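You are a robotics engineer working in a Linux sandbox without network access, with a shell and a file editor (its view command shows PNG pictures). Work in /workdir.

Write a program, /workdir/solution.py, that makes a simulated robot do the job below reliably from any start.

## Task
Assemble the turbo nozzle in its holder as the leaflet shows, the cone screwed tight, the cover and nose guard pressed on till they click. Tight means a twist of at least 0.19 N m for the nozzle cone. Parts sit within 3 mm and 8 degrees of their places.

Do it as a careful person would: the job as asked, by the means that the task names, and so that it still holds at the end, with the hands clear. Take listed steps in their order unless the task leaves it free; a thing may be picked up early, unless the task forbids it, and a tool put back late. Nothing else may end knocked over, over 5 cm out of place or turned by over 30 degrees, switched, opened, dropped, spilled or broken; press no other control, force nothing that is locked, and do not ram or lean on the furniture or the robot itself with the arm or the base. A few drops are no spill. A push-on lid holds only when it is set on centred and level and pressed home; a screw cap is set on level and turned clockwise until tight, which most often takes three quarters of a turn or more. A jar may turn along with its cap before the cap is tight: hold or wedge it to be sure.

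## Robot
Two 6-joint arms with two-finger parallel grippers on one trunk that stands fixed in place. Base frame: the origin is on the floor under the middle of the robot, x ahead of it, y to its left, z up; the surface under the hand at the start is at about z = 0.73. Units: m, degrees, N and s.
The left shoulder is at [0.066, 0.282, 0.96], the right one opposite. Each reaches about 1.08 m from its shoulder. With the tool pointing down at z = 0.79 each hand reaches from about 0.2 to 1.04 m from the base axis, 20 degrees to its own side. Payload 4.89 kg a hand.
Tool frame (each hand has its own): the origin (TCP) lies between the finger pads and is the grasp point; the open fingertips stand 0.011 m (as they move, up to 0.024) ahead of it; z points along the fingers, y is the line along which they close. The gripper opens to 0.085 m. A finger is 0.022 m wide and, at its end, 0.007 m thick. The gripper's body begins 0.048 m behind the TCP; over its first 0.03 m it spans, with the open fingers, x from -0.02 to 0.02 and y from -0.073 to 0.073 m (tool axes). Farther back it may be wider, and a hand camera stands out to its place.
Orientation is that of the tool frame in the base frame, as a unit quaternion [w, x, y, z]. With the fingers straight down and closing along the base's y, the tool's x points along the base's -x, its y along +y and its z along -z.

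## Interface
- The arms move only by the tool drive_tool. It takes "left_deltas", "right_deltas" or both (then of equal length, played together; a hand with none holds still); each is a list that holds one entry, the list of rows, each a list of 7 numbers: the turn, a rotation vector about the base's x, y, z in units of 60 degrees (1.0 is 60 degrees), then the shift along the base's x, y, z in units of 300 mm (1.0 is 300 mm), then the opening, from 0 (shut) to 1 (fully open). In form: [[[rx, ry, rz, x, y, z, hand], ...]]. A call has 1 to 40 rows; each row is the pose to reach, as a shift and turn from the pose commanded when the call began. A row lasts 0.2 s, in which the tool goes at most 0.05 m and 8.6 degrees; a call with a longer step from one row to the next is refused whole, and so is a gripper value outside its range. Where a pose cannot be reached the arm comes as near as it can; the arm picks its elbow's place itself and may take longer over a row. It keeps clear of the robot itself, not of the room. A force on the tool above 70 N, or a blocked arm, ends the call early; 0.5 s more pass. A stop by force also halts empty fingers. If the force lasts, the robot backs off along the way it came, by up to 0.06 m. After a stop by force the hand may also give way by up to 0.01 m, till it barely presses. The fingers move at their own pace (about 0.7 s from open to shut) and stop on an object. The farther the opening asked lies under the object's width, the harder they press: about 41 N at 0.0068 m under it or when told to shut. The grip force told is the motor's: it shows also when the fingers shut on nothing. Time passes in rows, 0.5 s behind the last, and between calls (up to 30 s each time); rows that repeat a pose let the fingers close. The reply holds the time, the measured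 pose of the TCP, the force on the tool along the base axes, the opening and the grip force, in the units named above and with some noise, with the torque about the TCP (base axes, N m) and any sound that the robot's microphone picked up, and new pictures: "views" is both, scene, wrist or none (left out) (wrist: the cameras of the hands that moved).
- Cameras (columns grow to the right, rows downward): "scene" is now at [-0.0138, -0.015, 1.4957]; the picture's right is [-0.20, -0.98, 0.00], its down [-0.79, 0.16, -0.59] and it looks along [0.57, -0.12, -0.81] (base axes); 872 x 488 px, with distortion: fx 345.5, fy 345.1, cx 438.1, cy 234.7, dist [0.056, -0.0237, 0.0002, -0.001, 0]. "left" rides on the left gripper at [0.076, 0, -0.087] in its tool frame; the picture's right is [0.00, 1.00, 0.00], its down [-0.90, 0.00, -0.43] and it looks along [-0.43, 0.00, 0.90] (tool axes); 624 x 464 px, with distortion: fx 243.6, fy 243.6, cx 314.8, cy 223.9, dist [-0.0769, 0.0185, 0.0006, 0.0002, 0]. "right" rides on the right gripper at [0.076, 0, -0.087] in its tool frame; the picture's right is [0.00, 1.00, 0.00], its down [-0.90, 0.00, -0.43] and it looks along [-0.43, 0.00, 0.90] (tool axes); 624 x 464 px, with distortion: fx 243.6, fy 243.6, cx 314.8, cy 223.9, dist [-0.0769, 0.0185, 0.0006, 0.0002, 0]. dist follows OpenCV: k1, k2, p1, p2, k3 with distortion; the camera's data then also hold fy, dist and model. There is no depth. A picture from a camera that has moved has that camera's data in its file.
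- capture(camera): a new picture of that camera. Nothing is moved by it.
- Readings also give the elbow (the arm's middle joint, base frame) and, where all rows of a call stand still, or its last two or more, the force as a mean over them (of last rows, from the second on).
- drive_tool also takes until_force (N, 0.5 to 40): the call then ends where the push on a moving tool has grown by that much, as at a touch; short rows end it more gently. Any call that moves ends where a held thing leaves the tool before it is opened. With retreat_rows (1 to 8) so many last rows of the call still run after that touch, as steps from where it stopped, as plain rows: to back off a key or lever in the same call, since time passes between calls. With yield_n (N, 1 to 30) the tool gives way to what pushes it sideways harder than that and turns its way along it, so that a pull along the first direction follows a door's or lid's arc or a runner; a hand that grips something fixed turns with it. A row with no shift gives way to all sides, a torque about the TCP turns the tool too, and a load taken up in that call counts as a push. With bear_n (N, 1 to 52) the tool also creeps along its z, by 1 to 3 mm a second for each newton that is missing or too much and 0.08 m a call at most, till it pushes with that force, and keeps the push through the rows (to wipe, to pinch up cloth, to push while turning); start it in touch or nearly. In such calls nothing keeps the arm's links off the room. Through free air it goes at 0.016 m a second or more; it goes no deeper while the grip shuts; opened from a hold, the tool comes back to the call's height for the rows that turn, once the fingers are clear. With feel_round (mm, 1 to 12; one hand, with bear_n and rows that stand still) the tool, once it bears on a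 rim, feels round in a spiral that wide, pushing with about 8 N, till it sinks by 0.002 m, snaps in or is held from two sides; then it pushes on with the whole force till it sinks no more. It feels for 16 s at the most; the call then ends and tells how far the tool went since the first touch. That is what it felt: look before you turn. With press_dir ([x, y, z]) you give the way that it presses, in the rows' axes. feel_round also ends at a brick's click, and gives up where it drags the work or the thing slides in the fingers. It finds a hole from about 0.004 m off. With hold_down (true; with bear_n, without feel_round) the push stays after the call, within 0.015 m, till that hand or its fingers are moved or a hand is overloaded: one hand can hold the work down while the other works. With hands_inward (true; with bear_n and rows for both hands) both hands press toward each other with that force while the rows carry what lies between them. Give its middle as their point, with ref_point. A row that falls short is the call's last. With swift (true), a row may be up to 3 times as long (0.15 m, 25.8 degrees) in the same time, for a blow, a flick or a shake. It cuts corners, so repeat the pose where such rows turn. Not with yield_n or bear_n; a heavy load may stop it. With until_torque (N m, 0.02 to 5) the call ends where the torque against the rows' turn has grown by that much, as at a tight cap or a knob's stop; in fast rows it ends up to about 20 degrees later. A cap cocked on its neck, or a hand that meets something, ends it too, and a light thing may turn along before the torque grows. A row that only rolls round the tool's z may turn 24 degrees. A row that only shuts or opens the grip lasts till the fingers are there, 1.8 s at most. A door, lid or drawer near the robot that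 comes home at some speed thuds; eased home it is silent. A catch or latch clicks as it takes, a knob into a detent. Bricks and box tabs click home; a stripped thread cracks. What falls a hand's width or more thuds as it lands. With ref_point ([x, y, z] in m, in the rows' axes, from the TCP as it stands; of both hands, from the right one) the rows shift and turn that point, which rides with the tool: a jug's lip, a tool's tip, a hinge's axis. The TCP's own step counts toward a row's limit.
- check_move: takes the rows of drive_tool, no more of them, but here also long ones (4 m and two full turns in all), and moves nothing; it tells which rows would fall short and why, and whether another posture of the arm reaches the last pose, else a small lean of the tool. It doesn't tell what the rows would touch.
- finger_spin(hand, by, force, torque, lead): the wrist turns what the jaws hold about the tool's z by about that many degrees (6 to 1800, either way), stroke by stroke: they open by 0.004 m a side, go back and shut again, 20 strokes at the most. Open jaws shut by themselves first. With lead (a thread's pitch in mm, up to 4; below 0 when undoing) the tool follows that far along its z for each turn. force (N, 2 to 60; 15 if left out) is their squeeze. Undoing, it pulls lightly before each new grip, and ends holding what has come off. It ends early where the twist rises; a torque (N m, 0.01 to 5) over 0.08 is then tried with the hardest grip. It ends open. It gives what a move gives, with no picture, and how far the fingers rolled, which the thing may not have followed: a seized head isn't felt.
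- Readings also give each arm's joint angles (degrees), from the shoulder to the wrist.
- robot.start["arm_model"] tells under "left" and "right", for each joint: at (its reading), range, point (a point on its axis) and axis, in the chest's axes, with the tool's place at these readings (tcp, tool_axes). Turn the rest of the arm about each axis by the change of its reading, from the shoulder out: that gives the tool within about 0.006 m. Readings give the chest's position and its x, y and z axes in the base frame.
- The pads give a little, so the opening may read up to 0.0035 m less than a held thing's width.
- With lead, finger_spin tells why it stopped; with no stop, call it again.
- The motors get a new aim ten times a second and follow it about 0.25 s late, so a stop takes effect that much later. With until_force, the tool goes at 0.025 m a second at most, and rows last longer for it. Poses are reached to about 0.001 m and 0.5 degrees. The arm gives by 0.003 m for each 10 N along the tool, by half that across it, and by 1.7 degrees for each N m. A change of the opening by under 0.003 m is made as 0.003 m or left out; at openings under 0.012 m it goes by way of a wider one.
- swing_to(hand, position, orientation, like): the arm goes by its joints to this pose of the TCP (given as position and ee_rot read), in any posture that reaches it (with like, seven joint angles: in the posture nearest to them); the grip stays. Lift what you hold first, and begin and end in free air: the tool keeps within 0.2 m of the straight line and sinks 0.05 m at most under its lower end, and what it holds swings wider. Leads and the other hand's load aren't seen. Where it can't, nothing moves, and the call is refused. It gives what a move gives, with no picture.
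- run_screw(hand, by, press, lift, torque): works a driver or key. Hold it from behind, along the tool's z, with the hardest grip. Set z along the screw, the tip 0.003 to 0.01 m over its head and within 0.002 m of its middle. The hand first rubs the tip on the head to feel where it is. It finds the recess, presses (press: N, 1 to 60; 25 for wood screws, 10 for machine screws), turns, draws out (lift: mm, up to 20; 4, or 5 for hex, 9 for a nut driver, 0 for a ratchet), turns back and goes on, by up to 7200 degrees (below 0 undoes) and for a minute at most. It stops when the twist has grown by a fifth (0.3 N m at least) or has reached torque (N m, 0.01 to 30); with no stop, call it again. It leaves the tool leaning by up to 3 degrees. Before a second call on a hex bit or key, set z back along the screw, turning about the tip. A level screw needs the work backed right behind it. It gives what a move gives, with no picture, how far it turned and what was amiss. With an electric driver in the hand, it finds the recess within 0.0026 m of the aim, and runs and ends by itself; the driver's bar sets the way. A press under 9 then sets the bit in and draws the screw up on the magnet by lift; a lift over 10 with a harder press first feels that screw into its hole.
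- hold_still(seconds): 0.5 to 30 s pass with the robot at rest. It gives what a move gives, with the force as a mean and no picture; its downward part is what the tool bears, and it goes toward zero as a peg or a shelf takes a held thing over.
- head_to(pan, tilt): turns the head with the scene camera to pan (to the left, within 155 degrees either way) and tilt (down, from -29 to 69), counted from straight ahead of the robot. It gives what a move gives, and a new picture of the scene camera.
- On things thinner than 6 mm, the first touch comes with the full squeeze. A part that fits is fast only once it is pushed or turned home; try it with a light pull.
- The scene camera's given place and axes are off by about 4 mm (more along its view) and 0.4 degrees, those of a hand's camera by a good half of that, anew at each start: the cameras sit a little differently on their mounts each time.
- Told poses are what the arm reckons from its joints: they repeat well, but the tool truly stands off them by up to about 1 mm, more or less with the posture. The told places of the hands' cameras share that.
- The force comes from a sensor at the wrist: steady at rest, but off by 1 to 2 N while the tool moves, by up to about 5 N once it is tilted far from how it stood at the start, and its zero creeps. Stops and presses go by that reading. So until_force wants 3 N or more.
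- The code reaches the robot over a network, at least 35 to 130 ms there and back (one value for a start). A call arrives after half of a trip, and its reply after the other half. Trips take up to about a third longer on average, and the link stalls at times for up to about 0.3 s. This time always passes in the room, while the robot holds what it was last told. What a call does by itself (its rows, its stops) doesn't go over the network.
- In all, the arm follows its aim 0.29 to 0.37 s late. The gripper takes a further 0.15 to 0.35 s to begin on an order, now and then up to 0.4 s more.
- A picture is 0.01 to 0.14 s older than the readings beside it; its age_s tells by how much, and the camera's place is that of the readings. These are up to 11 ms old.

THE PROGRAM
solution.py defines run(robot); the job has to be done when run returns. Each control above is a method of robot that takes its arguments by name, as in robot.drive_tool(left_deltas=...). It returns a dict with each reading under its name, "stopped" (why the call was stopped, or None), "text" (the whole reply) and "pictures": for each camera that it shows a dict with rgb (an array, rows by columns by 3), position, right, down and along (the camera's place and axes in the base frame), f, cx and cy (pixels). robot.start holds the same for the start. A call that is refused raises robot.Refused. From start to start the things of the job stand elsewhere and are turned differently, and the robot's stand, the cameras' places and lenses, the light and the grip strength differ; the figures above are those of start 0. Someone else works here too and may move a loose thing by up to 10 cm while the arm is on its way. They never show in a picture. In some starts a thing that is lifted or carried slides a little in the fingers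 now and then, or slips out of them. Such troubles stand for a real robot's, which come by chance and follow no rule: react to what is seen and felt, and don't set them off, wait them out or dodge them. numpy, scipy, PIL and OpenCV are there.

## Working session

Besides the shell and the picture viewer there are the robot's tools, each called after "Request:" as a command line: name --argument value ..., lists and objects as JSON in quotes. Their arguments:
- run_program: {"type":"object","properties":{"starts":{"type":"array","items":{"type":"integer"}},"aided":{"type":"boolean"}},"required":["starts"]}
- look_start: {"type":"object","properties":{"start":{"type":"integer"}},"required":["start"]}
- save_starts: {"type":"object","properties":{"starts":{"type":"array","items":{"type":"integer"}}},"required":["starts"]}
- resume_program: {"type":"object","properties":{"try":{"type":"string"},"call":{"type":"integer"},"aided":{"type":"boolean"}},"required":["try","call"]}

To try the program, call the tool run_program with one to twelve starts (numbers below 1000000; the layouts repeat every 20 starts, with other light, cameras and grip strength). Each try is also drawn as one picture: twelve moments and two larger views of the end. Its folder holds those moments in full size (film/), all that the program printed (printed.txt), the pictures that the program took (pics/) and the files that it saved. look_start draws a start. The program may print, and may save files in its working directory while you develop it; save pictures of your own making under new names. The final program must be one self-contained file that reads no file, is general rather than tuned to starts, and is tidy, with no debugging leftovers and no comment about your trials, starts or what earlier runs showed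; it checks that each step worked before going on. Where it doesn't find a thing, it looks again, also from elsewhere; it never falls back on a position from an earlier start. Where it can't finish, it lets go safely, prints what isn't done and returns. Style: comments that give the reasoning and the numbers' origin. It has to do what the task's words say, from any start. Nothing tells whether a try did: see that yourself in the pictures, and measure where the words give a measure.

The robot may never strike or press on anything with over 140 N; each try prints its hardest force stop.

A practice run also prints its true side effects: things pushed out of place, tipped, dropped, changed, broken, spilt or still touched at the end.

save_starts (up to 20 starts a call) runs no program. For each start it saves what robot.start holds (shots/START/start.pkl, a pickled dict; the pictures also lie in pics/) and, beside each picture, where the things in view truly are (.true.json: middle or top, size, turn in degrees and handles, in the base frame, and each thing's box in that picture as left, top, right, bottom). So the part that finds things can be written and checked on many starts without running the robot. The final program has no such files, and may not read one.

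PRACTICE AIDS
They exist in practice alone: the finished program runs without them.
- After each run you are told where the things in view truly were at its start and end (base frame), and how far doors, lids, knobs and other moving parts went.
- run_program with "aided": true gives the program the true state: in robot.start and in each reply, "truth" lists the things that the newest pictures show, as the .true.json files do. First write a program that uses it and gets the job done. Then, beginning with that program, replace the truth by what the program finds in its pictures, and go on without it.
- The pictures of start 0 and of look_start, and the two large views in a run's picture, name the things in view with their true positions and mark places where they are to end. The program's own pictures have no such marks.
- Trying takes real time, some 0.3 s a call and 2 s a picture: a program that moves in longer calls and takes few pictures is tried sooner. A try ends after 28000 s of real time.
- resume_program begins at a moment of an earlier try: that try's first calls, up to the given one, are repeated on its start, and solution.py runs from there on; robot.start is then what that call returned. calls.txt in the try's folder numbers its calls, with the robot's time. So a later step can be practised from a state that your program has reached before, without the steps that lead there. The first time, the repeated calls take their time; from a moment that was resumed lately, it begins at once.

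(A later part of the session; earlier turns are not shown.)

```bash
cd /workdir; ls; wc -l src/*.py devlog2.py; cat build.sh; cat runs/030_start22/notes.txt; echo ------; cat runs/030_start23/notes.txt
```

```text
a_geom_old.py
build.sh
build_exp.sh
cal.pkl
dev_collect.py
dev_flip.py
devlog.py
devlog2.py
dv.py
e1.py
e10.py
e2.py
e3.py
e4.py
e5.py
e6.py
e7.py
e8.py
e9.py
exp_core.py
exp_vis.py
f_job_old.py
ins.pkl
layouts.json
lg.py
lib0.py
o.png
pics
runs
shots
solution.py
src
start0
t_body.py
t_cal.py
t_cal2.py
t_col.py
t_det.py
t_det2.py
t_fit.py
t_flip.py
t_ins.py
t_lay.py
t_leaf.py
t_pad.py
t_prof.py
t_prof2.py
t_room.py
t_s.py
t_scene.py
t_sec.py
v
vis.py
  164 src/a_geom.py
   47 src/b_parts.py
  222 src/c_sight.py
  179 src/d_hand.py
  115 src/e_bench.py
  504 src/f_job.py
   34 devlog2.py
 1265 total
cat src/a_geom.py src/b_parts.py src/c_sight.py src/d_hand.py src/e_bench.py "$@" > solution.py
[5] holder leads [(0.38, array([ 0.64, -0.02,  0.75])), (0.1, array([0.63, 0.46, 0.75])), (0.0, array([0.59, 0.28, 0.75]))]
[6] holder 0.6711 [ 0.65 -0.02  0.75]
[19] calibrated left 8 [0.79 0.73 0.68 0.78 0.78 0.82 0.74 0.73] [654.47 -20.23 730.05] [-1.28  2.71  3.22] [ 0.02 -0.09 -0.23]
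[34] calibrated right 8 [0.78 0.7  0.79 0.75 0.8  0.68 0.79 0.72] [655.33 -20.66 731.26] [2.26 3.85 1.98] [0.13 0.17 0.13]
[39] survey nozzle cover [(0.58, array([751.,  39.]), 102)] T(751 41 752 t102 y122)
[39] survey swirl insert [(0.78, array([552.,  54.]), 180), (0.16, array([717., 285.]), 90)] T(552 55 741 t0 y172)
[39] survey gauze filter [(0.79, array([ 570., -116.]), 0)] T(571 -115 742 t0 y155)
[39] survey rotor [(0.49, array([776., -80.]), 180)] T(776 -78 748 t0 y-66)
[39] survey nose guard [(0.62, array([ 559., -163.]), 0), (0.31, array([626., -25.]), 90)] T(559 -164 736 t0 y-130)
[39] survey ceramic seat [(0.65, array([652.,  82.]), 0), (0.29, array([ 766., -310.]), 90)] T(652 83 734 t0 y21)
[39] survey nozzle cone [(0.27, array([691., 193.]), 102), (0.25, array([655., -56.]), 102)] T(697 199 749 t102 y-54)
[41] seen gauze filter 0.78 [ 571.   -115.88  742.91] tilt 0 0 dz -0.4 T(571 -115 742 t0 y155)
[45] shut gauze filter 0.0141 29.7 [-0.2  0.2  0.1]
[48] slid gauze filter 1.5 0.59 0.52 0.0141 T(655 -20 793 t0 y154) off[0. 1. 1.] dt0
[50] bears -1.5 [0. 0. 0.] [ 0.27 -0.04] [0.1 0.1 0.6]
[54] sits gauze filter 0.92 [0.31 0.01 0.42] T(655 -20 764 t0 y154)
[56] seen swirl insert 0.84 [552.14  54.88 742.43] tilt 0 0 dz 0.2 T(552 55 741 t0 y172)
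[60] shut swirl insert 0.0256 29.9 [ 0.5 -0.1  0.2]
[63] slid swirl insert 0.5 0.62 0.62 0.0256 T(655 -20 799 t0 y172) off[0. 1. 1.] dt0
[65] bears -0.5 [0. 0. 0.] [-0.19 -0.44] [-0.6 -0.1  1.8]
[69] sits swirl insert 0.67 [-0.11 -0.54 -0.01] T(655 -20 775 t0 y172)
[71] seen rotor 0.67 [776.67 -79.15 749.07] tilt 0 0 dz -0.1 T(776 -78 748 t0 y-66)
[75] shut rotor 0.016 26.5 [-0.2 -0.4 -0.3]
[78] slid rotor -0 0.48 0.48 0.016 T(655 -20 817 t0 y-65) off[1. 1. 1.] dt0
[80] bears -0.2 [0. 0. 0.] [ 0.25 -0.04] [-0.4 -0.5 -0.2]
[84] sits rotor 0.56 [ 0.05 -0.15  0.61] T(655 -20 799 t0 y-65)
[87] seen ceramic seat 0.61 [652.29  82.04 735.68] tilt 0 0 dz 0.5 T(652 83 734 t0 y21)
[91] shut ceramic seat 0.016 28.0 [-0.4  0.3 -0.1]
[94] slid ceramic seat 14.5 0.19 0 0.016 T(655 -21 834 t0 y21) off[-0.  0.  0.] dt0
[96] bears -1.4 [0. 0. 0.] [-0.34 -0.44] [-0.4 -0.3 -0.5]
[99] sits ceramic seat 0.68 [0.14 0.06 0.59] T(655 -20 815 t0 y22)
[102] seen nozzle cone 0.48 [697.07 198.87 749.4 ] tilt 102 -54 dz -0.1 T(697 199 749 t102 y-54)
[102] turning (126, -40, 62)
[107] shut nozzle cone 0.0419 29.5 [-0.2 -0.5  1. ]
[115] touch [540.81 -26.59 751.35] -120 62 -0.2463 [ 1.2 -2.4  1.7]
[120] seen nozzle cone 0.36 [545.69 -19.09 763.49] tilt 0 0 dz 0.4 T(546 -19 764 t0 y-120)
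[124] shut nozzle cone 0.0419 30.4 [-0.8  0.7  0.5]
[127] slid nozzle cone -0.5 0.31 0.3 0.0419 T(654 -20 864 t0 y-36) off[0. 0. 0.] dt-0
[130] bears 6.1 [0. 0. 0.] [-0.04 -0.28] [-0.1  0.2 -1.2]
[131] stroke 5.2 -156 [-0.3  0.7  2.3] [-0.09 -0.02  0.04] 0.0419
[136] shut nozzle cone 0.0419 32.7 [1.4 0.4 0.7]
[137] stroke 4.7 -157 [-0.5  3.8  5.4] [-0.08  0.06  0.05] 0.0419
[142] shut nozzle cone 0.0419 29.0 [0.6 0.3 0.9]
[143] stroke 3.7 -157 [0.  1.4 5.2] [-0.11  0.05  0.04] 0.0419
[148] shut nozzle cone 0.0419 32.4 [-0.5  0.3  0.4]
[149] stroke 3 -156 [0.3 1.  2.5] [-0.1   0.02  0.06] 0.0419
[154] shut nozzle cone 0.0419 29.5 [0.9 0.3 0.5]
[155] stroke 2.2 -156 [3.  0.4 2.5] [-0.1  -0.11  0.04] 0.0419
[160] shut nozzle cone 0.0419 32.9 [1.  0.9 0. ]
[161] stroke 1.3 -148 [1.  0.9 0.4] [-0.14 -0.09 -0.25] 0.0419
[162]   more -150 [-0.17  0.04  0.  ]
[163]   more -152 [-0.1   0.06  0.02]
[164]   more -154 [-0.1  -0.02  0.04]
[165]   more -156 [-0.1   0.    0.33]
[169] seen nozzle cover 0.84 [750.31  41.16 751.52] tilt 102 122 dz 0 T(751 41 752 t102 y122)
[169] turning (-58, -40, 62)
[174] shut nozzle cover 0.024 36.8 [-0.1  1.3  1. ]
[181] touch [540.75 -26.69 751.17] -120 62 -0.3666 [ 0.5 -1.9  2.4]
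[186] seen nozzle cover 0.79 [545.83 -17.49 762.4 ] tilt 0 0 dz 0.3 T(547 -17 762 t0 y-121)
[190] shut nozzle cover 0.0195 37.1 [-0.3  0.8  0. ]
[191] SOUND ['heard: thud']
[191] MISHAP nozzle cover it slipped out of the fingers
[196] sits nozzle cover 0 [-1.74 -0.2  -2.89] T(574 -102 751 t102 y175)
[196] askew nozzle cover 0 [639.15 -33.42 802.  ] 5 -8 T(574 -102 751 t102 y175)
[200] survey nozzle cover [(0.74, array([ 574., -103.]), 102)] T(574 -102 751 t102 y175)
[200] survey nose guard [(0.57, array([ 558., -164.]), 0), (0.16, array([ 746., -403.]), 90)] T(559 -164 736 t0 y-130)
[202] seen nozzle cover 0.87 [ 574.   -101.76  751.43] tilt 102 -103 dz -0.1 T(574 -102 751 t102 y175)
[202] turning (77, -40, 62)
[207] shut nozzle cover 0.024 36.3 [ 0.5 -2.2  2.6]
[214] touch [540.85 -26.52 750.83] -120 62 1.367 [ 1.5 -2.8  1.3]
[219] seen nozzle cover 0.8 [545.17 -18.53 762.42] tilt 0 0 dz 0.4 T(546 -18 762 t0 y-68)
[223] shut nozzle cover 0.02 36.5 [ 0.   0.4 -0.1]
[226] slid nozzle cover -1 0.54 0.52 0.02 T(655 -20 871 t0 y-68) off[-0.  0. -2.] dt-0
[229] bears 1.5 [0. 0. 0.] [ 0.19 -0.27] [-0.3  0.3  0.2]
[230]   press 1.4 [-0.1  0.5  1.8] 
[231]   press 1.3 [-1.   1.1  5.9] 
[232]   press 1.3 [-1.4  1.1  7.6] 
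[233]   press 1.2 [-2.1  1.8 12.3] 
[234]   press 1.2 [-2.8  1.9 14. ] 
[235]   press 1.2 [-3.6  2.4 18.1] 
[236]   press 1 [-2.9  2.8 19.9] 
[237]   press 0.3 [-4.2  3.  21.6] heard: snap
[243] seen nose guard 0.53 [ 558.76 -163.94  736.33] tilt 0 0 dz 0.5 T(559 -164 736 t0 y-130)
[247] shut nose guard 0.0296 36.5 [ 0.   0.6 -0.8]
[250] slid nose guard -0.5 0.43 0.42 0.0296 T(655 -20 854 t0 y-130) off[-1.  0. -0.] dt0
[253] bears 2.1 [0. 0. 0.] [0.19 0.03] [0.2 0.4 0.2]
[254]   press 2.1 [0.3 0.3 1.8] 
[255]   press 2 [-0.3  0.8  5.5] 
[256]   press 1.9 [-0.6  0.9  7.7] 
[257]   press 1.9 [ 0.3  1.2 11.3] 
[258]   press 1.6 [-1.4  1.9 13.6] 
[259]   press 0.6 [-1.3  3.2 16.3] heard: snap
------
[5] holder leads [(0.33, array([ 0.71, -0.11,  0.75])), (0.12, array([0.69, 0.37, 0.75])), (0.0, array([0.65, 0.2 , 0.75]))]
[6] holder 0.6723 [ 0.71 -0.12  0.75]
[17] calibrated left 7 [0.77 0.75 0.79 0.77 0.78 0.77 0.74] [ 704.51 -120.24  730.21] [ 0.15 -0.77  3.85] [ 0.3  -0.14 -0.16]
[32] calibrated right 8 [0.78 0.74 0.82 0.75 0.77 0.72 0.78 0.72] [ 704.7  -120.11  730.56] [ 1.19 -0.15 -0.31] [ 0.33 -0.03  0.16]
[37] survey nozzle cover [(0.67, array([ 598., -245.]), 102)] T(599 -245 752 t102 y87)
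[37] survey swirl insert [(0.81, array([643., -59.]), 0), (0.22, array([648., 183.]), 90)] T(643 -58 741 t0 y97)
[37] survey gauze filter [(0.65, array([ 515., -201.]), 0)] T(516 -200 742 t0 y157)
[37] survey rotor [(0.47, array([ 632., -144.]), 180)] T(633 -142 748 t0 y40)
[37] survey nose guard [(0.62, array([787., -31.]), 0), (0.23, array([ 722., -141.]), 90)] T(788 -29 736 t0 y72)
[37] survey ceramic seat [(0.57, array([689.,  14.]), 0), (0.28, array([ 813., -410.]), 90)] T(688 14 734 t0 y-58)
[37] survey nozzle cone [(0.29, array([ 558., -126.]), 102), (0.23, array([704., -84.]), 102)] T(561 -128 749 t102 y33)
[39] seen gauze filter 0.79 [ 515.72 -199.58  742.24] tilt 0 0 dz -0.3 T(516 -200 742 t0 y157)
[43] shut gauze filter 0.0141 35.6 [ 0.1 -0.9  0.6]
[46] slid gauze filter 1.5 0.58 0.53 0.0141 T(705 -120 793 t1 y157) off[-1.  0. -0.] dt1
[48] bears -1.6 [0. 0. 0.] [ 0.33 -0.21] [ 0.2 -1.   0. ]
[52] sits gauze filter 0.9 [0.68 0.06 0.09] T(705 -120 764 t0 y157)
[54] seen swirl insert 0.84 [643.28 -57.53 741.79] tilt 0 0 dz 0.2 T(643 -58 741 t0 y97)
[58] shut swirl insert 0.0259 44.0 [-0.2 -0.8  0.6]
[61] slid swirl insert 0.5 0.65 0.65 0.0259 T(705 -120 799 t0 y97) off[-0.  0.  0.] dt0
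[63] bears -0.6 [0. 0. 0.] [-0.22 -0.28] [ 0.  -1.3  2.6]
[67] sits swirl insert 0.63 [-0.31 -0.06 -0.03] T(705 -120 775 t0 y97)
[70] seen rotor 0.73 [ 632.79 -142.37  747.84] tilt 0 0 dz -0.6 T(633 -142 748 t0 y40)
[74] shut rotor 0.0157 32.4 [ 0.3 -1.   0.3]
[77] slid rotor -1 0.51 0.47 0.0157 T(705 -120 817 t0 y40) off[-0.  0. -1.] dt0
[79] bears -0.1 [0. 0. 0.] [-0.11  0.11] [-0.1 -0.9  0.5]
[83] sits rotor 0.64 [-0.42  0.07 -0.37] T(704 -120 799 t0 y40)
[86] seen ceramic seat 0.6 [688.55  14.45 734.62] tilt 0 0 dz 0.2 T(688 14 734 t0 y-58)
[90] shut ceramic seat 0.016 33.9 [ 0.2 -1.1  0.3]
[92] slid ceramic seat 14 0.16 0 0.016 T(705 -120 834 t0 y-58) off[ 0.  0. -1.] dt0
[94] bears -1.7 [0. 0. 0.] [ 0.38 -0.01] [ 0.  -1.1  0.1]
[97] sits ceramic seat 0.68 [-0.7  -0.32 -0.07] T(704 -120 815 t0 y-60)
[99] seen nozzle cone 0.35 [ 560.94 -128.18  750.09] tilt 102 33 dz 0 T(561 -128 749 t102 y33)
[99] turning (33, 57, -45)
[104] shut nozzle cone 0.0419 39.1 [-0.8 -0.7  1.8]
[111] touch [ 588.67 -135.44  755.04] 30 -45 0.0592 [ 0.7 -3.2 -3.3]
[116] seen nozzle cone 0.26 [ 596.16 -130.78  763.47] tilt 0 0 dz -0.1 T(596 -131 764 t0 y-150)
[120] shut nozzle cone 0.0419 36.9 [-0.4 -0.7  0.1]
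[122] slid nozzle cone -1 0.36 0.31 0.0419 T(705 -121 865 t1 y-8) off[ 1. -0. -1.] dt1
[125] bears 6.3 [0. 0. 0.] [0.54 0.26] [-0.7 -0.9 -1.5]
[126] stroke 5.5 -95 [-0.4 -1.   0.1] [ 0.21 -0.11  0.05] 0.0419
[131] shut nozzle cone 0.0419 35.7 [ 0.3 -1.   0.7]
[132] stroke 4.4 -95 [-0.9 -1.9  2.8] [ 0.26 -0.01  0.05] 0.0419
[137] shut nozzle cone 0.0419 36.3 [-0.2 -0.6 -0.2]
[138] stroke 3.2 -95 [-1.5 -4.1  5.4] [0.14 0.04 0.06] 0.0419
[143] shut nozzle cone 0.0419 44.5 [-0.1 -2.2  2.4]
[144] stroke 2.5 -95 [-0.9 -3.4  2.4] [0.04 0.   0.05] 0.0419
[149] shut nozzle cone 0.0419 36.1 [ 0.1 -0.8  0.1]
[150] stroke 1.8 -95 [-0.2 -0.9  2.7] [ 0.21 -0.03  0.05] 0.0419
[155] shut nozzle cone 0.0419 36.1 [ 0.9  0.3 -0.1]
[156] stroke 1.2 -85 [ 0.9 -1.4  0.4] [ 0.21  0.04 -0.24] 0.0416
[157]   more -87 [ 0.11 -0.04  0.02]
[158]   more -89 [0.12 0.02 0.01]
[159]   more -91 [ 0.15 -0.07  0.03]
[160]   more -93 [ 0.16 -0.04  0.35]
[165] seen nozzle cover 0.8 [ 599.43 -245.34  751.42] tilt 102 87 dz -0.6 T(599 -245 752 t102 y87)
[165] turning (-93, -40, 62)
[170] shut nozzle cover 0.0237 44.7 [-2.1 -1.7  3.6]
[177] touch [ 595.3  -140.74  751.95] -90 62 -0.8483 [ 1.2 -1.5  0.7]
[182] seen nozzle cover 0.81 [ 595.61 -129.26  762.36] tilt 0 0 dz -0.2 T(596 -129 762 t0 y-94)
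[186] shut nozzle cover 0.0179 32.6 [-0.3 -1.4  0.5]
[189] slid nozzle cover -1 0.4 0.39 0.0179 T(705 -120 870 t0 y-94) off[0. 0. 0.] dt-0
[192] bears 2.1 [0. 0. 0.] [0.43 0.1 ] [-1.  -1.6  1.2]
[193]   press 2 [-0.5 -1.4  3.1] 
[194]   press 1.9 [-1.1 -1.8  7. ] 
[195]   press 1.9 [-1.2 -2.   8.7] 
[196]   press 1.8 [-2.1 -1.9 13.6] 
[197]   press 1.7 [-1.1 -2.2 14.9] 
[198]   press 1.7 [-3.5 -2.8 19. ] 
[199]   press 0.6 [-2.6 -3.2 18.2] heard: snap
[205] seen nose guard 0.59 [788.15 -28.77 736.42] tilt 0 0 dz 0.1 T(788 -29 736 t0 y72)
[209] shut nose guard 0.0296 43.9 [-0.7 -1.2  0.3]
[212] slid nose guard -0.5 0.45 0.44 0.0296 T(705 -120 854 t0 y72) off[-1. -0.  0.] dt-0
[215] bears 1.8 [0. 0. 0.] [0.05 0.11] [-0.3 -1.3  0. ]
[216]   press 1.7 [-0.8 -1.6  4.1] 
[217]   press 1.7 [-1.6 -1.6  6.1] 
[218]   press 1.6 [-1.3 -1.8  8.8] 
[219]   press 1.5 [-0.5 -2.4 12. ] 
[220]   press 1.5 [-1.  -2.1 14.1] 
[221]   press 0.4 [-2.4 -3.6 17.3] heard: snap
```

```bash
cd /workdir; cat src/a_geom.py src/b_parts.py
```

```text
import collections
import copy
import itertools

import cv2
import numpy as np
from scipy.optimize import least_squares
from scipy.spatial import cKDTree
from scipy.spatial.transform import Rotation

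MM = 0.001
UP = np.array([0.0, 0.0, 1.0])
BENCH = 0.73  # the bench top as the task gives it; each hand measures it again


class Mishap(Exception):
    """A step did not work; the job looks at how things stand and tries again."""


# ---------------------------------------------------------------- geometry

def turn(axis, degrees):
    return Rotation.from_rotvec(np.asarray(axis, float) * np.radians(degrees)).as_matrix()


def unit(v):
    return v / np.linalg.norm(v, axis=-1, keepdims=True)


def heading(degrees):
    return np.array([np.cos(np.radians(degrees)), np.sin(np.radians(degrees)), 0.0])


def bearing(v):
    return np.degrees(np.arctan2(v[1], v[0]))


def wrap(degrees):
    return (degrees + 180.0) % 360.0 - 180.0


def angle(a, b):
    return np.degrees(np.arccos(np.clip(unit(a) @ unit(b), -1.0, 1.0)))


def apart(a, b):
    """Distance as seen from above."""
    return np.linalg.norm((np.asarray(a) - b)[..., :2], axis=-1)


def ramp(x, low, high):
    return np.clip((x - low) / (high - low), 0.0, 1.0)


def circle(count):
    a = np.linspace(0, 2 * np.pi, count, endpoint=False)
    return np.c_[np.cos(a), np.sin(a), np.zeros(count)]


class Pose:
    """Where a turned part is: the middle of its foot, and its axis from foot to top."""

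    def __init__(self, foot, axis=UP):
        self.foot, self.axis = np.array(foot, float), np.array(axis, float)
        self.tilt = angle(self.axis, UP)
        across = unit(np.cross([0.0, 1.0, 0.0] if abs(axis[1]) < 0.9 else [1.0, 0.0, 0.0], axis))
        self.axes = np.c_[across, np.cross(axis, across), axis]

    def at(self, height):
        return self.foot + np.multiply.outer(height, self.axis)

    def moved(self, shift, rotation=np.eye(3), pivot=np.zeros(3)):
        return Pose(pivot + rotation @ (self.foot - pivot) + shift, rotation @ self.axis)


class Solid:
    """A turned shape. section: its (radius, height) corners in mm, anticlockwise;
    paint: (colour, from, to) bands in mm; rests: the tilts at which it can lie on the bench."""

    CELL = 0.1 * MM

    def __init__(self, section, paint, rests=(0,)):
        self.section, self.paint, self.rests = np.array(section, float) * MM, paint, rests
        self.radius, self.height = self.section.max(0)
        self.steps = np.roll(self.section, -1, 0) - self.section
        self.normals = unit(np.c_[self.steps[:, 1], -self.steps[:, 0]])
        self.filled = np.zeros((int(self.height / self.CELL) + 5, int(self.radius / self.CELL) + 5), np.uint8)
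        cv2.fillPoly(self.filled, [np.round(self.section / self.CELL + [0, 1]).astype(np.int32)], 1)

    def middle(self, pose):
        return pose.at(self.height / 2)

    def reversed(self, pose):
        return Pose(pose.at(self.height), -pose.axis)

    def lowest(self, pose):
        t = np.radians(pose.tilt)
        return pose.foot[2] + (self.section @ [-np.sin(t), np.cos(t)]).min()

    def resting(self, spot, tilt=0, towards=0):
        """The pose in which it rests on a spot, its middle right above it."""
        axis = turn(heading(towards + 90), tilt) @ UP
        pose = Pose(spot - axis * self.height / 2, axis)
        return pose.moved(UP * (spot[2] - self.lowest(pose)))

    def cloud(self, pose):
        """Points about 5 mm apart on its surface."""
        rings = [r * circle(int(2 * np.pi * r / (5 * MM)) + 1) + z * UP
                 for corner, step in zip(self.section, self.steps)
                 for r, z in np.linspace(corner, corner + step, int(np.linalg.norm(step) / (5 * MM)) + 1, False)]
        return pose.foot + np.vstack(rings) @ pose.axes.T

    def shows(self, points, outward, eye):
        """Which surface points (own axes) the solid does not screen from the eye."""
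        reach = np.arange(0.6 * MM, np.hypot(2 * self.radius, self.height), 0.7 * MM)
        ray = (points + 0.2 * MM * outward)[:, None] + unit(eye - points)[:, None] * reach[:, None]
        col = np.minimum(np.hypot(ray[..., 0], ray[..., 1]) / self.CELL + 0.5, self.filled.shape[1] - 1)
        row = np.clip(ray[..., 2] / self.CELL + 1.5, 0, self.filled.shape[0] - 1)
        return ~self.filled[row.astype(int), col.astype(int)].any(1)

    def edges(self, pose, eye, spacing):
        """Points and tangents of the rims and flanks that show as edges from the eye."""
        eye = (eye - pose.foot) @ pose.axes
        off, towards = np.hypot(eye[0], eye[1]), bearing(eye)
        points, tangents, outward = [], [], []
        for (r, z), step, before, after in zip(self.section, self.steps, np.roll(self.normals, 1, 0), self.normals):
            if r > 0 and before[0] * after[1] - before[1] * after[0] > 0:
                ring = circle(max(12, int(2 * np.pi * r / spacing)))
                facing = [n[0] * (ring @ eye - r) + n[1] * (eye[2] - z) > 0 for n in (before, after)]
                sharp = before @ after < 0.5  # a blunt corner shows only against what lies behind it
                ring = ring[(facing[0] | facing[1]) if sharp else (facing[0] ^ facing[1])]
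                mid = unit(before + after)
                points.append(r * ring + z * UP)
                tangents.append(np.cross(UP, ring))
                outward.append(mid[0] * ring + mid[1] * UP)
            grazing = after[0] * r + after[1] * (z - eye[2])
            if r > 0 and after[0] > 0.1 and abs(grazing) < after[0] * off:
                count = max(1, int(np.linalg.norm(step) / spacing))
                along = (np.arange(count)[:, None] + 0.5) / count
                for side in (-1, 1):
                    spoke = np.array([heading(towards + side * np.degrees(np.arccos(grazing / (after[0] * off)))), UP])
                    points.append(([r, z] + along * step) @ spoke)
                    tangents.append(np.tile(unit(step @ spoke), (count, 1)))
                    outward.append(np.tile(after @ spoke, (count, 1)))
        points, tangents, outward = map(np.vstack, (points, tangents, outward))
        seen = self.shows(points, outward, eye)
        return pose.foot + points[seen] @ pose.axes.T, tangents[seen] @ pose.axes.T

    def patches(self, pose, eye):
        """For each band of paint: its colour, points on it that the eye sees, and how large each looks."""
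        eye = (eye - pose.foot) @ pose.axes
        ring, share = circle(12), np.array([0.15, 0.5, 0.85])[:, None, None]
        r, z = (self.section + share * self.steps).reshape(-1, 2).T[:, :, None, None]
        sideways, upward = np.tile(self.normals, (3, 1)).T[:, :, None, None]
        points, outward = r * ring + z * UP, sideways * ring + upward * UP
        area = np.tile(np.linalg.norm(self.steps, axis=1), 3)[:, None] * r[..., 0]
        size = area * (outward * unit(eye - points)).sum(-1)
        points, outward, size = points[size > 0], outward[size > 0], size[size > 0]
        seen = self.shows(points, outward, eye)
        for colour, low, high in self.paint:
            band = seen & (points[:, 2] >= low * MM) & (points[:, 2] <= high * MM)
            if band.any():
                yield colour, pose.foot + points[band] @ pose.axes.T, size[band]


# ---------------------------------------------------------------- the parts

class Part(Solid):
    """A part of the kit. All in mm, measured with the hand cameras and by touch:
    width: across it where the jaws take it upright; bite: how far under its top the fingertips go then;
    waist: the height on it at which it is taken to be turned over;
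    entry, home: the height of its foot over the bench where it first can meet the nozzle, and when seated;
    sure: the likeness from which a close look counts as having seen it, about 0.6 of the least it showed;
    squashed: the width that a soft part gives to in the jaws; either_way: its two ends are alike."""

    def __init__(self, name, fixing, width, bite, waist, entry, home, sure=0.3, squashed=np.inf, either_way=False,
                 **shape):
        super().__init__(**shape)
        self.name, self.fixing, self.sure, self.either_way = name, fixing, sure, either_way
        self.width, self.bite, self.waist, self.entry, self.home, self.squashed = (
            np.array([width, bite, waist, entry, home, squashed]) * MM)


# Only what stands clear of the holder: the flange, the thread and the recess in it.
BODY = Part("inlet body", None, width=42, bite=0, waist=0, entry=24.8, home=24.8, sure=0.45,
            section=[(0, 0), (16, 0), (21, 4), (16.2, 4), (16.2, 13), (15.5, 14), (13.5, 14), (13.5, 10), (0, 10)],
            paint=[("yellow", 0, 14)])

# In the leaflet's order.
PARTS = [
    Part("gauze filter", "drop", width=14, bite=7, waist=12, entry=38, home=22, either_way=True, rests=(0, 90),
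         section=[(0, 0), (6.9, 0), (6.9, 3.6), (6.9, 20.4), (6.9, 24), (0, 24)],
         paint=[("blue", 0, 3.6), ("blue", 20.4, 24)]),
    Part("swirl insert", "drop", width=26, bite=11, waist=9, entry=46, home=34, rests=(0, 90, 180),
         section=[(7.5, 0), (12.85, 0), (12.85, 16), (11.7, 16.5), (11.7, 22), (6.3, 22), (6.3, 16), (0, 16),
                  (0, 14), (7.5, 14)], paint=[("yellow", 0, 22)]),
    Part("rotor", "drop", width=16, bite=20, waist=17, entry=56, home=51, sure=0.27, rests=(0, 90, 180),
         section=[(0, 0), (6, 0), (6, 8.2), (7.8, 8.2), (7.8, 28.3), (3.55, 28.3), (3.55, 35.8), (0, 35.8)],
         paint=[("green", 8.2, 28.3)]),
    Part("ceramic seat", "drop", width=16, bite=6.5, waist=4, entry=87, home=81, sure=0.25, either_way=True,
         rests=(0, 90), section=[(3.7, 0), (7.9, 0), (7.9, 7.8), (3.7, 7.8)], paint=[("white", 0, 7.8)]),
    Part("nozzle cone", "screw", width=42, bite=52, waist=15, entry=89, home=29.5, sure=0.16, rests=(0, 102, 180),
         section=[(16.5, 0), (20.9, 0), (20.9, 27.7), (12.9, 58), (12.9, 66), (2.5, 66), (2.5, 62), (8.5, 62),
                  (16.5, 30)], paint=[("steel", 0, 66)]),
    Part("nozzle cover", "snap", width=18, bite=6, waist=12, entry=96, home=41.3, squashed=18, rests=(0, 102, 180),
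         section=[(21.5, 0), (24.6, 0), (24.6, 18.3), (16.6, 49), (16.6, 57), (9.6, 57), (9.6, 64), (5, 64),
                  (5, 56), (13, 56), (21.5, 20)], paint=[("red", 0, 64)]),
    Part("nose guard", "snap", width=30, bite=9, waist=6, entry=106, home=99.1, either_way=True, rests=(0, 90),
         section=[(10.6, 0), (14.9, 0), (14.9, 11.6), (10.6, 11.6)], paint=[("black", 0, 11.6)]),
]
```

```bash
cd /workdir; cat src/c_sight.py
```

```text
# ---------------------------------------------------------------- seeing

def blur(image, sigma):
    return cv2.GaussianBlur(image, (0, 0), sigma)


def camera_axes(picture):
    return Rotation.from_matrix(np.c_[picture["right"], picture["down"], picture["along"]]).as_matrix()


class View:
    """A picture with the place of its camera, and the maps of colour and of edges drawn from it."""

    def __init__(self, picture, eye, axes, free_rows=None):
        self.lens, self.eye, self.axes = picture, np.array(eye, float), axes
        rgb = picture["rgb"].astype(np.float32)
        self.free_rows = free_rows or len(rgb)
        self.floor = 0.0  # what lies lower than this is taken to be hidden
        # Brightness, red against green, and yellow against blue: an edge may show in any of them.
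        opponents = np.array([[0.33, 0.5, 0.4], [0.34, -0.5, 0.4], [0.33, 0.0, -0.8]], np.float32)
        self.shades = blur(rgb @ opponents, 0.6)

        # In logarithms, a shadow or a dim camera changes neither a hue nor a contrast.
        logs = np.log(blur(rgb, 0.7) + 10)
        slope = [cv2.Sobel(logs @ opponents, cv2.CV_32F, dx, 1 - dx, scale=1 / 8) for dx in (1, 0)]
        doubled = ((slope[0] + 1j * slope[1]) ** 2).sum(2)  # doubling the angle drops an edge's sign
        doubled /= abs(doubled) + 0.02 ** 2  # 2 % a pixel is about the limit of the bench's own mottling
        self.grain = blur(np.dstack([doubled.real, doubled.imag]), 0.8)

        # Most of any picture is the grey bench, so its median gives the colour cast.
        red, blue = (c - np.median(c) for c in (logs[..., 0] - logs[..., 1], logs[..., 2] - logs[..., 1]))
        grey = cv2.cvtColor(np.ascontiguousarray(picture["rgb"]), cv2.COLOR_RGB2GRAY)
        light = np.log((blur(grey.astype(np.float32), 0.7) + 10) / (cv2.medianBlur(grey, 91) + 10.0))
        plain = 1 - ramp(np.hypot(red, blue), 0.2, 0.35)
        # Each ramp ends at about the palest that the part was measured to look.
        self.colours = {
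            "blue": ramp(blue - red, 0.25, 0.5),
            "green": ramp(-np.maximum(red, blue), 0.08, 0.22),
            "red": ramp(red + blue, 0.4, 0.7),
            "yellow": ramp(-blue, 0.4, 0.8),
            "white": plain * ramp(light, 0.08, 0.3),
            "black": plain * ramp(-light, 0.4, 0.9),
            "steel": plain * ramp(blur(abs(doubled), 1.5), 0.25, 0.55),  # it has the bench's colour, but is busy
        }
        self.paper = logs[..., 2]  # in the blue channel, yellow tape is not bright

    def nudged(self, error):
        """The same picture, its camera shifted (m) and turned (rad) in its own axes."""
        view = copy.copy(self)
        view.eye = self.eye + self.axes @ error[:3]
        view.axes = self.axes @ Rotation.from_rotvec(error[3:]).as_matrix()
        return view

    def project(self, points):
        """The pixel columns and rows of points."""
        local = (points - self.eye) @ self.axes
        depth = np.maximum(local[..., 2], MM)
        x, y, lens = local[..., 0] / depth, local[..., 1] / depth, self.lens
        k1, k2, p1, p2, k3 = lens["dist"]
        r2 = np.minimum(x * x + y * y, 3.5)  # beyond the picture's corners the polynomial folds back
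        gain = 1 + r2 * (k1 + r2 * (k2 + r2 * k3))
        return np.stack([lens["f"] * (x * gain + 2 * p1 * x * y + p2 * (r2 + 2 * x * x)) + lens["cx"],
                         lens["fy"] * (y * gain + p1 * (r2 + 2 * y * y) + 2 * p2 * x * y) + lens["cy"]], -1)

    def covers(self, points):
        """Which points lie within the picture, clear of its border and of the fingers."""
        column, row = np.moveaxis(self.project(points), -1, 0)
        return (column > 8) & (column < self.grain.shape[1] - 8) & (row > 8) & (row < self.free_rows)

    def pixel(self, point):
        """The length that one pixel covers at a point."""
        return np.linalg.norm(point - self.eye) / self.lens["f"]

    @staticmethod
    def read(image, pixels, how=cv2.INTER_LINEAR):
        return cv2.remap(image.astype(np.float32, copy=False), pixels.astype(np.float32), None, how)

    def outline(self, solid, pose):
        """The edges that a solid should show: points in space, their pixels, and the normals there."""
        points, tangents = solid.edges(pose, self.eye, 2 * self.pixel(pose.foot))
        points, tangents = points[points[:, 2] > self.floor], tangents[points[:, 2] > self.floor]
        pixels = self.project(points)
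        along = unit(self.project(points + 0.1 * MM * tangents) - pixels)
        return points, pixels, np.c_[-along[:, 1], along[:, 0]]

    def likeness(self, solid, pose, shifts=np.zeros((1, 3))):
        """From 0 to 1, for each small shift of a pose: how much the picture looks like the solid there."""
        middle = solid.middle(pose)
        slide = (self.project(middle + shifts) - self.project(middle))[:, None]
        _, pixels, normals = self.outline(solid, pose)
        if len(pixels) < 8:
            return np.zeros(len(shifts))
        doubled = np.c_[normals[:, 0] ** 2 - normals[:, 1] ** 2, 2 * normals.prod(1)].astype(np.float32)
        aligned = np.einsum("spk,pk->sp", self.read(self.grain, pixels + slide), doubled)
        # The outline must be there on all four sides; a line or a corner of something else is on one or two.
        sides = np.maximum(unit(pixels - pixels.mean(0) + 1e-6) @ circle(4)[:, :2].T, 0) ** 2
        edges = np.maximum(aligned @ (sides / (sides.sum(0) + 1e-6)), 0).prod(1) ** 0.25
        paint, area = 0.0, 1e-12
        for colour, points, size in solid.patches(pose, self.eye):
            size = size * (points[:, 2] > self.floor)
            paint = paint + self.read(self.colours[colour], self.project(points) + slide) @ size
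            area += size.sum()
        # And its colour must end at the outline.
        outward = circle(16)[:, :2]
        around = pixels[(pixels @ outward.T).argmax(0)] + 5 * outward
        spill = self.read(self.colours[solid.paint[0][0]], around + slide).mean(1)
        return edges * np.sqrt(paint / area) * (1 - 0.5 * spill)

    def blank(self, points):
        """Takes what is already known out of the colour maps, so that it passes for nothing else."""
        hull = cv2.convexHull(self.project(points).astype(np.int32))
        for image in self.colours.values():
            cv2.fillPoly(image, [hull], 0)
            cv2.polylines(image, [hull], True, 0, 5)

    def nearest_edges(self, solid, pose, reach):
        """Points of a solid's outline, the edge pixel within reach of each, its normal and its weight."""
        points, pixels, normals = self.outline(solid, pose)
        offsets = np.arange(-reach - 1, reach + 1.01, 0.25)
        strips = self.read(self.shades, pixels[:, None] + normals[:, None] * offsets[:, None], cv2.INTER_CUBIC)
        steep = np.linalg.norm(strips[:, 4:] - strips[:, :-4], axis=2)
        left, here, right, offsets = steep[:, :-2], steep[:, 1:-1], steep[:, 2:], offsets[3:-3]
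        merit = np.sqrt(here) * ((here >= left) & (here > right)) * np.exp(-0.5 * (offsets / reach) ** 2)
        best = np.arange(len(points)), merit.argmax(1)
        vertex = 0.5 * (left - right)[best] / np.minimum((left - 2 * here + right)[best], -1e-6)
        found = pixels + normals * (offsets[best[1]] + 0.25 * np.clip(vertex, -1, 1))[:, None]
        return points, found, normals, np.minimum(here[best] / 15, 1) * (merit[best] > 0)


def match(solid, views, spot, reach, rise=0.0):
    """The likeness, over all views, and the pose of the best way in which a solid could rest near a spot.
    With a rise, it may be propped up by something: at any tilt, and up to so high over the spot."""
    if rise:
        attitudes = [(tilt, towards) for tilt in range(0, 181, 20)
                     for towards in np.linspace(0, 360, 1 + int(17 * np.sin(np.radians(tilt))), endpoint=False)]
    else:
        step = 10 if solid.height > 0.03 else 18  # a longer thing needs finer steps for its ends to fit
        attitudes = [(tilt, towards) for tilt in solid.rests for towards in range(0, 360, step if tilt % 180 else 360)]
    poses = [solid.resting(spot + UP * rise / 2, *attitude) for attitude in attitudes]
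    spans = np.array([reach, reach, rise / 2])
    # A coarse round keeps the six best; a fine one draws them anew in the perspective of where they were found.
    for step in (2.4 if rise else 1.6, 0.7):
        step *= min(view.pixel(spot) for view in views)
        shifts = np.stack(np.meshgrid(*(np.arange(-n, n + 1) * step for n in spans // step)), -1).reshape(-1, 3)
        scores = np.array([np.mean([view.likeness(solid, pose, shifts) for view in views], 0) for pose in poses])
        poses = [poses[i].moved(shifts[scores[i].argmax()]) for i in np.argsort(-scores.max(1))[:6]]
        spans = np.minimum(spans, 2 * step)
    return scores.max(), poses[0]


def search(solid, views, level, plausible):
    """What the views show that may be this solid, resting at the given level: (merit, pose), the best first.
    plausible weighs places from 0 to 1."""
    cell = 3 * MM
    grid = np.stack(np.meshgrid(np.arange(0.15, 1.1, cell), np.arange(-0.65, 0.65, cell), [level]), -1)[:, :, 0]
    raised = grid + UP * min(1.4 * solid.radius, solid.height)
    covered = np.array([view.covers(raised) for view in views])
    colour = np.array([view.read(view.colours[solid.paint[0][0]], view.project(raised)) for view in views])
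    colour = (plausible(grid) * (colour * covered).sum(0) / (covered.sum(0) + 0.3)).astype(np.float32)
    size = 0.6 * solid.radius / cell
    blobs = blur(colour, size) - 0.7 * blur(colour, 2.5 * size)
    peaks = np.argwhere((blobs == cv2.dilate(blobs, np.ones((9, 9)))) & (blobs > max(0.02, 0.15 * blobs.max())))
    found = []
    for row, column in sorted(peaks, key=lambda peak: -blobs[tuple(peak)])[:20]:
        seeing = [view for view, covers in zip(views, covered) if covers[row, column]]
        if seeing:
            score, pose = match(solid, seeing[:3], grid[row, column], max(solid.height / 2, solid.radius) + 3 * MM)
            found.append((score * plausible(solid.middle(pose)), pose))
    return sorted(found, key=lambda each: -each[0])


def refine(solid, pose, views, play, axes=np.eye(3), mount=False):
    """Fits a pose to the edges in the views. play: how far it may well shift (mm) and turn (degrees) along and
    about the given axes. With mount, the camera's error on the hand is fitted too. Gives pose and that error."""
    # The task gives the error of a hand camera as about 2 mm and 0.25 degrees.
    scale = np.r_[play, np.array([2, 2, 2, 0.3, 0.3, 0.3]) * mount] * np.tile(np.repeat([MM, np.pi / 180], 3), 2)
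    free, pivot = np.flatnonzero(scale), solid.middle(pose)

    def unpack(x):
        full = np.zeros(12)
        full[free] = x * scale[free]
        return axes @ full[:3], Rotation.from_rotvec(axes @ full[3:6]).as_matrix(), full[6:]

    def misfit(x):
        shift, rotation, nudge = unpack(x)
        gaps = [x]
        for view, (points, found, normals, weight) in zip(views, edges):
            drawn = view.nudged(nudge).project((points - pivot) @ rotation.T + pivot + shift)
            gap = ((drawn - found) * normals).sum(1)
            # Stray edges count less; and as neighbours err alike, a whole outline is worth some 40 points.
            gaps.append(gap / (1 + (4 * gap / reach) ** 2) ** 0.25 * weight * np.sqrt(40 / len(gap)) / 0.5)
        return np.concatenate(gaps)

    x = np.zeros(len(free))
    # A camera that is yet to be calibrated is some pixels off, in another direction in each view.
    heads = np.array([match(solid, [view], pose.foot, 0.015)[1].foot - pose.foot if mount else np.zeros(3)
                      for view in views])
    for reach in (5, 4, 3, 2, 1.5):  # pixels: a wide search draws the outline in, a narrow one keeps off its neighbours
        shift, rotation, nudge = unpack(x)
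        edges = []
        for view, start in zip(views, shift + heads):
            points, *rest = view.nudged(nudge).nearest_edges(solid, pose.moved(start, rotation, pivot), reach)
            edges.append(((points - pivot - start) @ rotation + pivot, *rest))
        x, heads = least_squares(misfit, x).x, 0 * heads
    shift, rotation, nudge = unpack(x)
    return pose.moved(shift, rotation, pivot), nudge



def locate(part, views, spot, reach, rise=0.0):
    """Like match, but exact, and with a second thought about which end is which."""
    rough = match(part, views, spot, reach, rise)[1]
    found = []
    for pose in (rough, part.reversed(rough)):
        if rise or round(pose.tilt) in part.rests:
            play = [2, 2, 2, 8, 8, 8] if rise else [3, 3, 1, 0, 0, 6 * (0 < round(pose.tilt) < 180)]
            pose = refine(part, pose, views, play)[0]
            found.append((np.mean([view.likeness(part, pose) for view in views]), pose))
    # Upright, the insert fits its upturned outline almost as well; upturned, that fits better by 0.1.
    likeness, pose = max(found, key=lambda each: each[0] - 0.05 * each[1].tilt / 180)
    return likeness, part.reversed(pose) if part.either_way and pose.tilt > 91 else pose
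```

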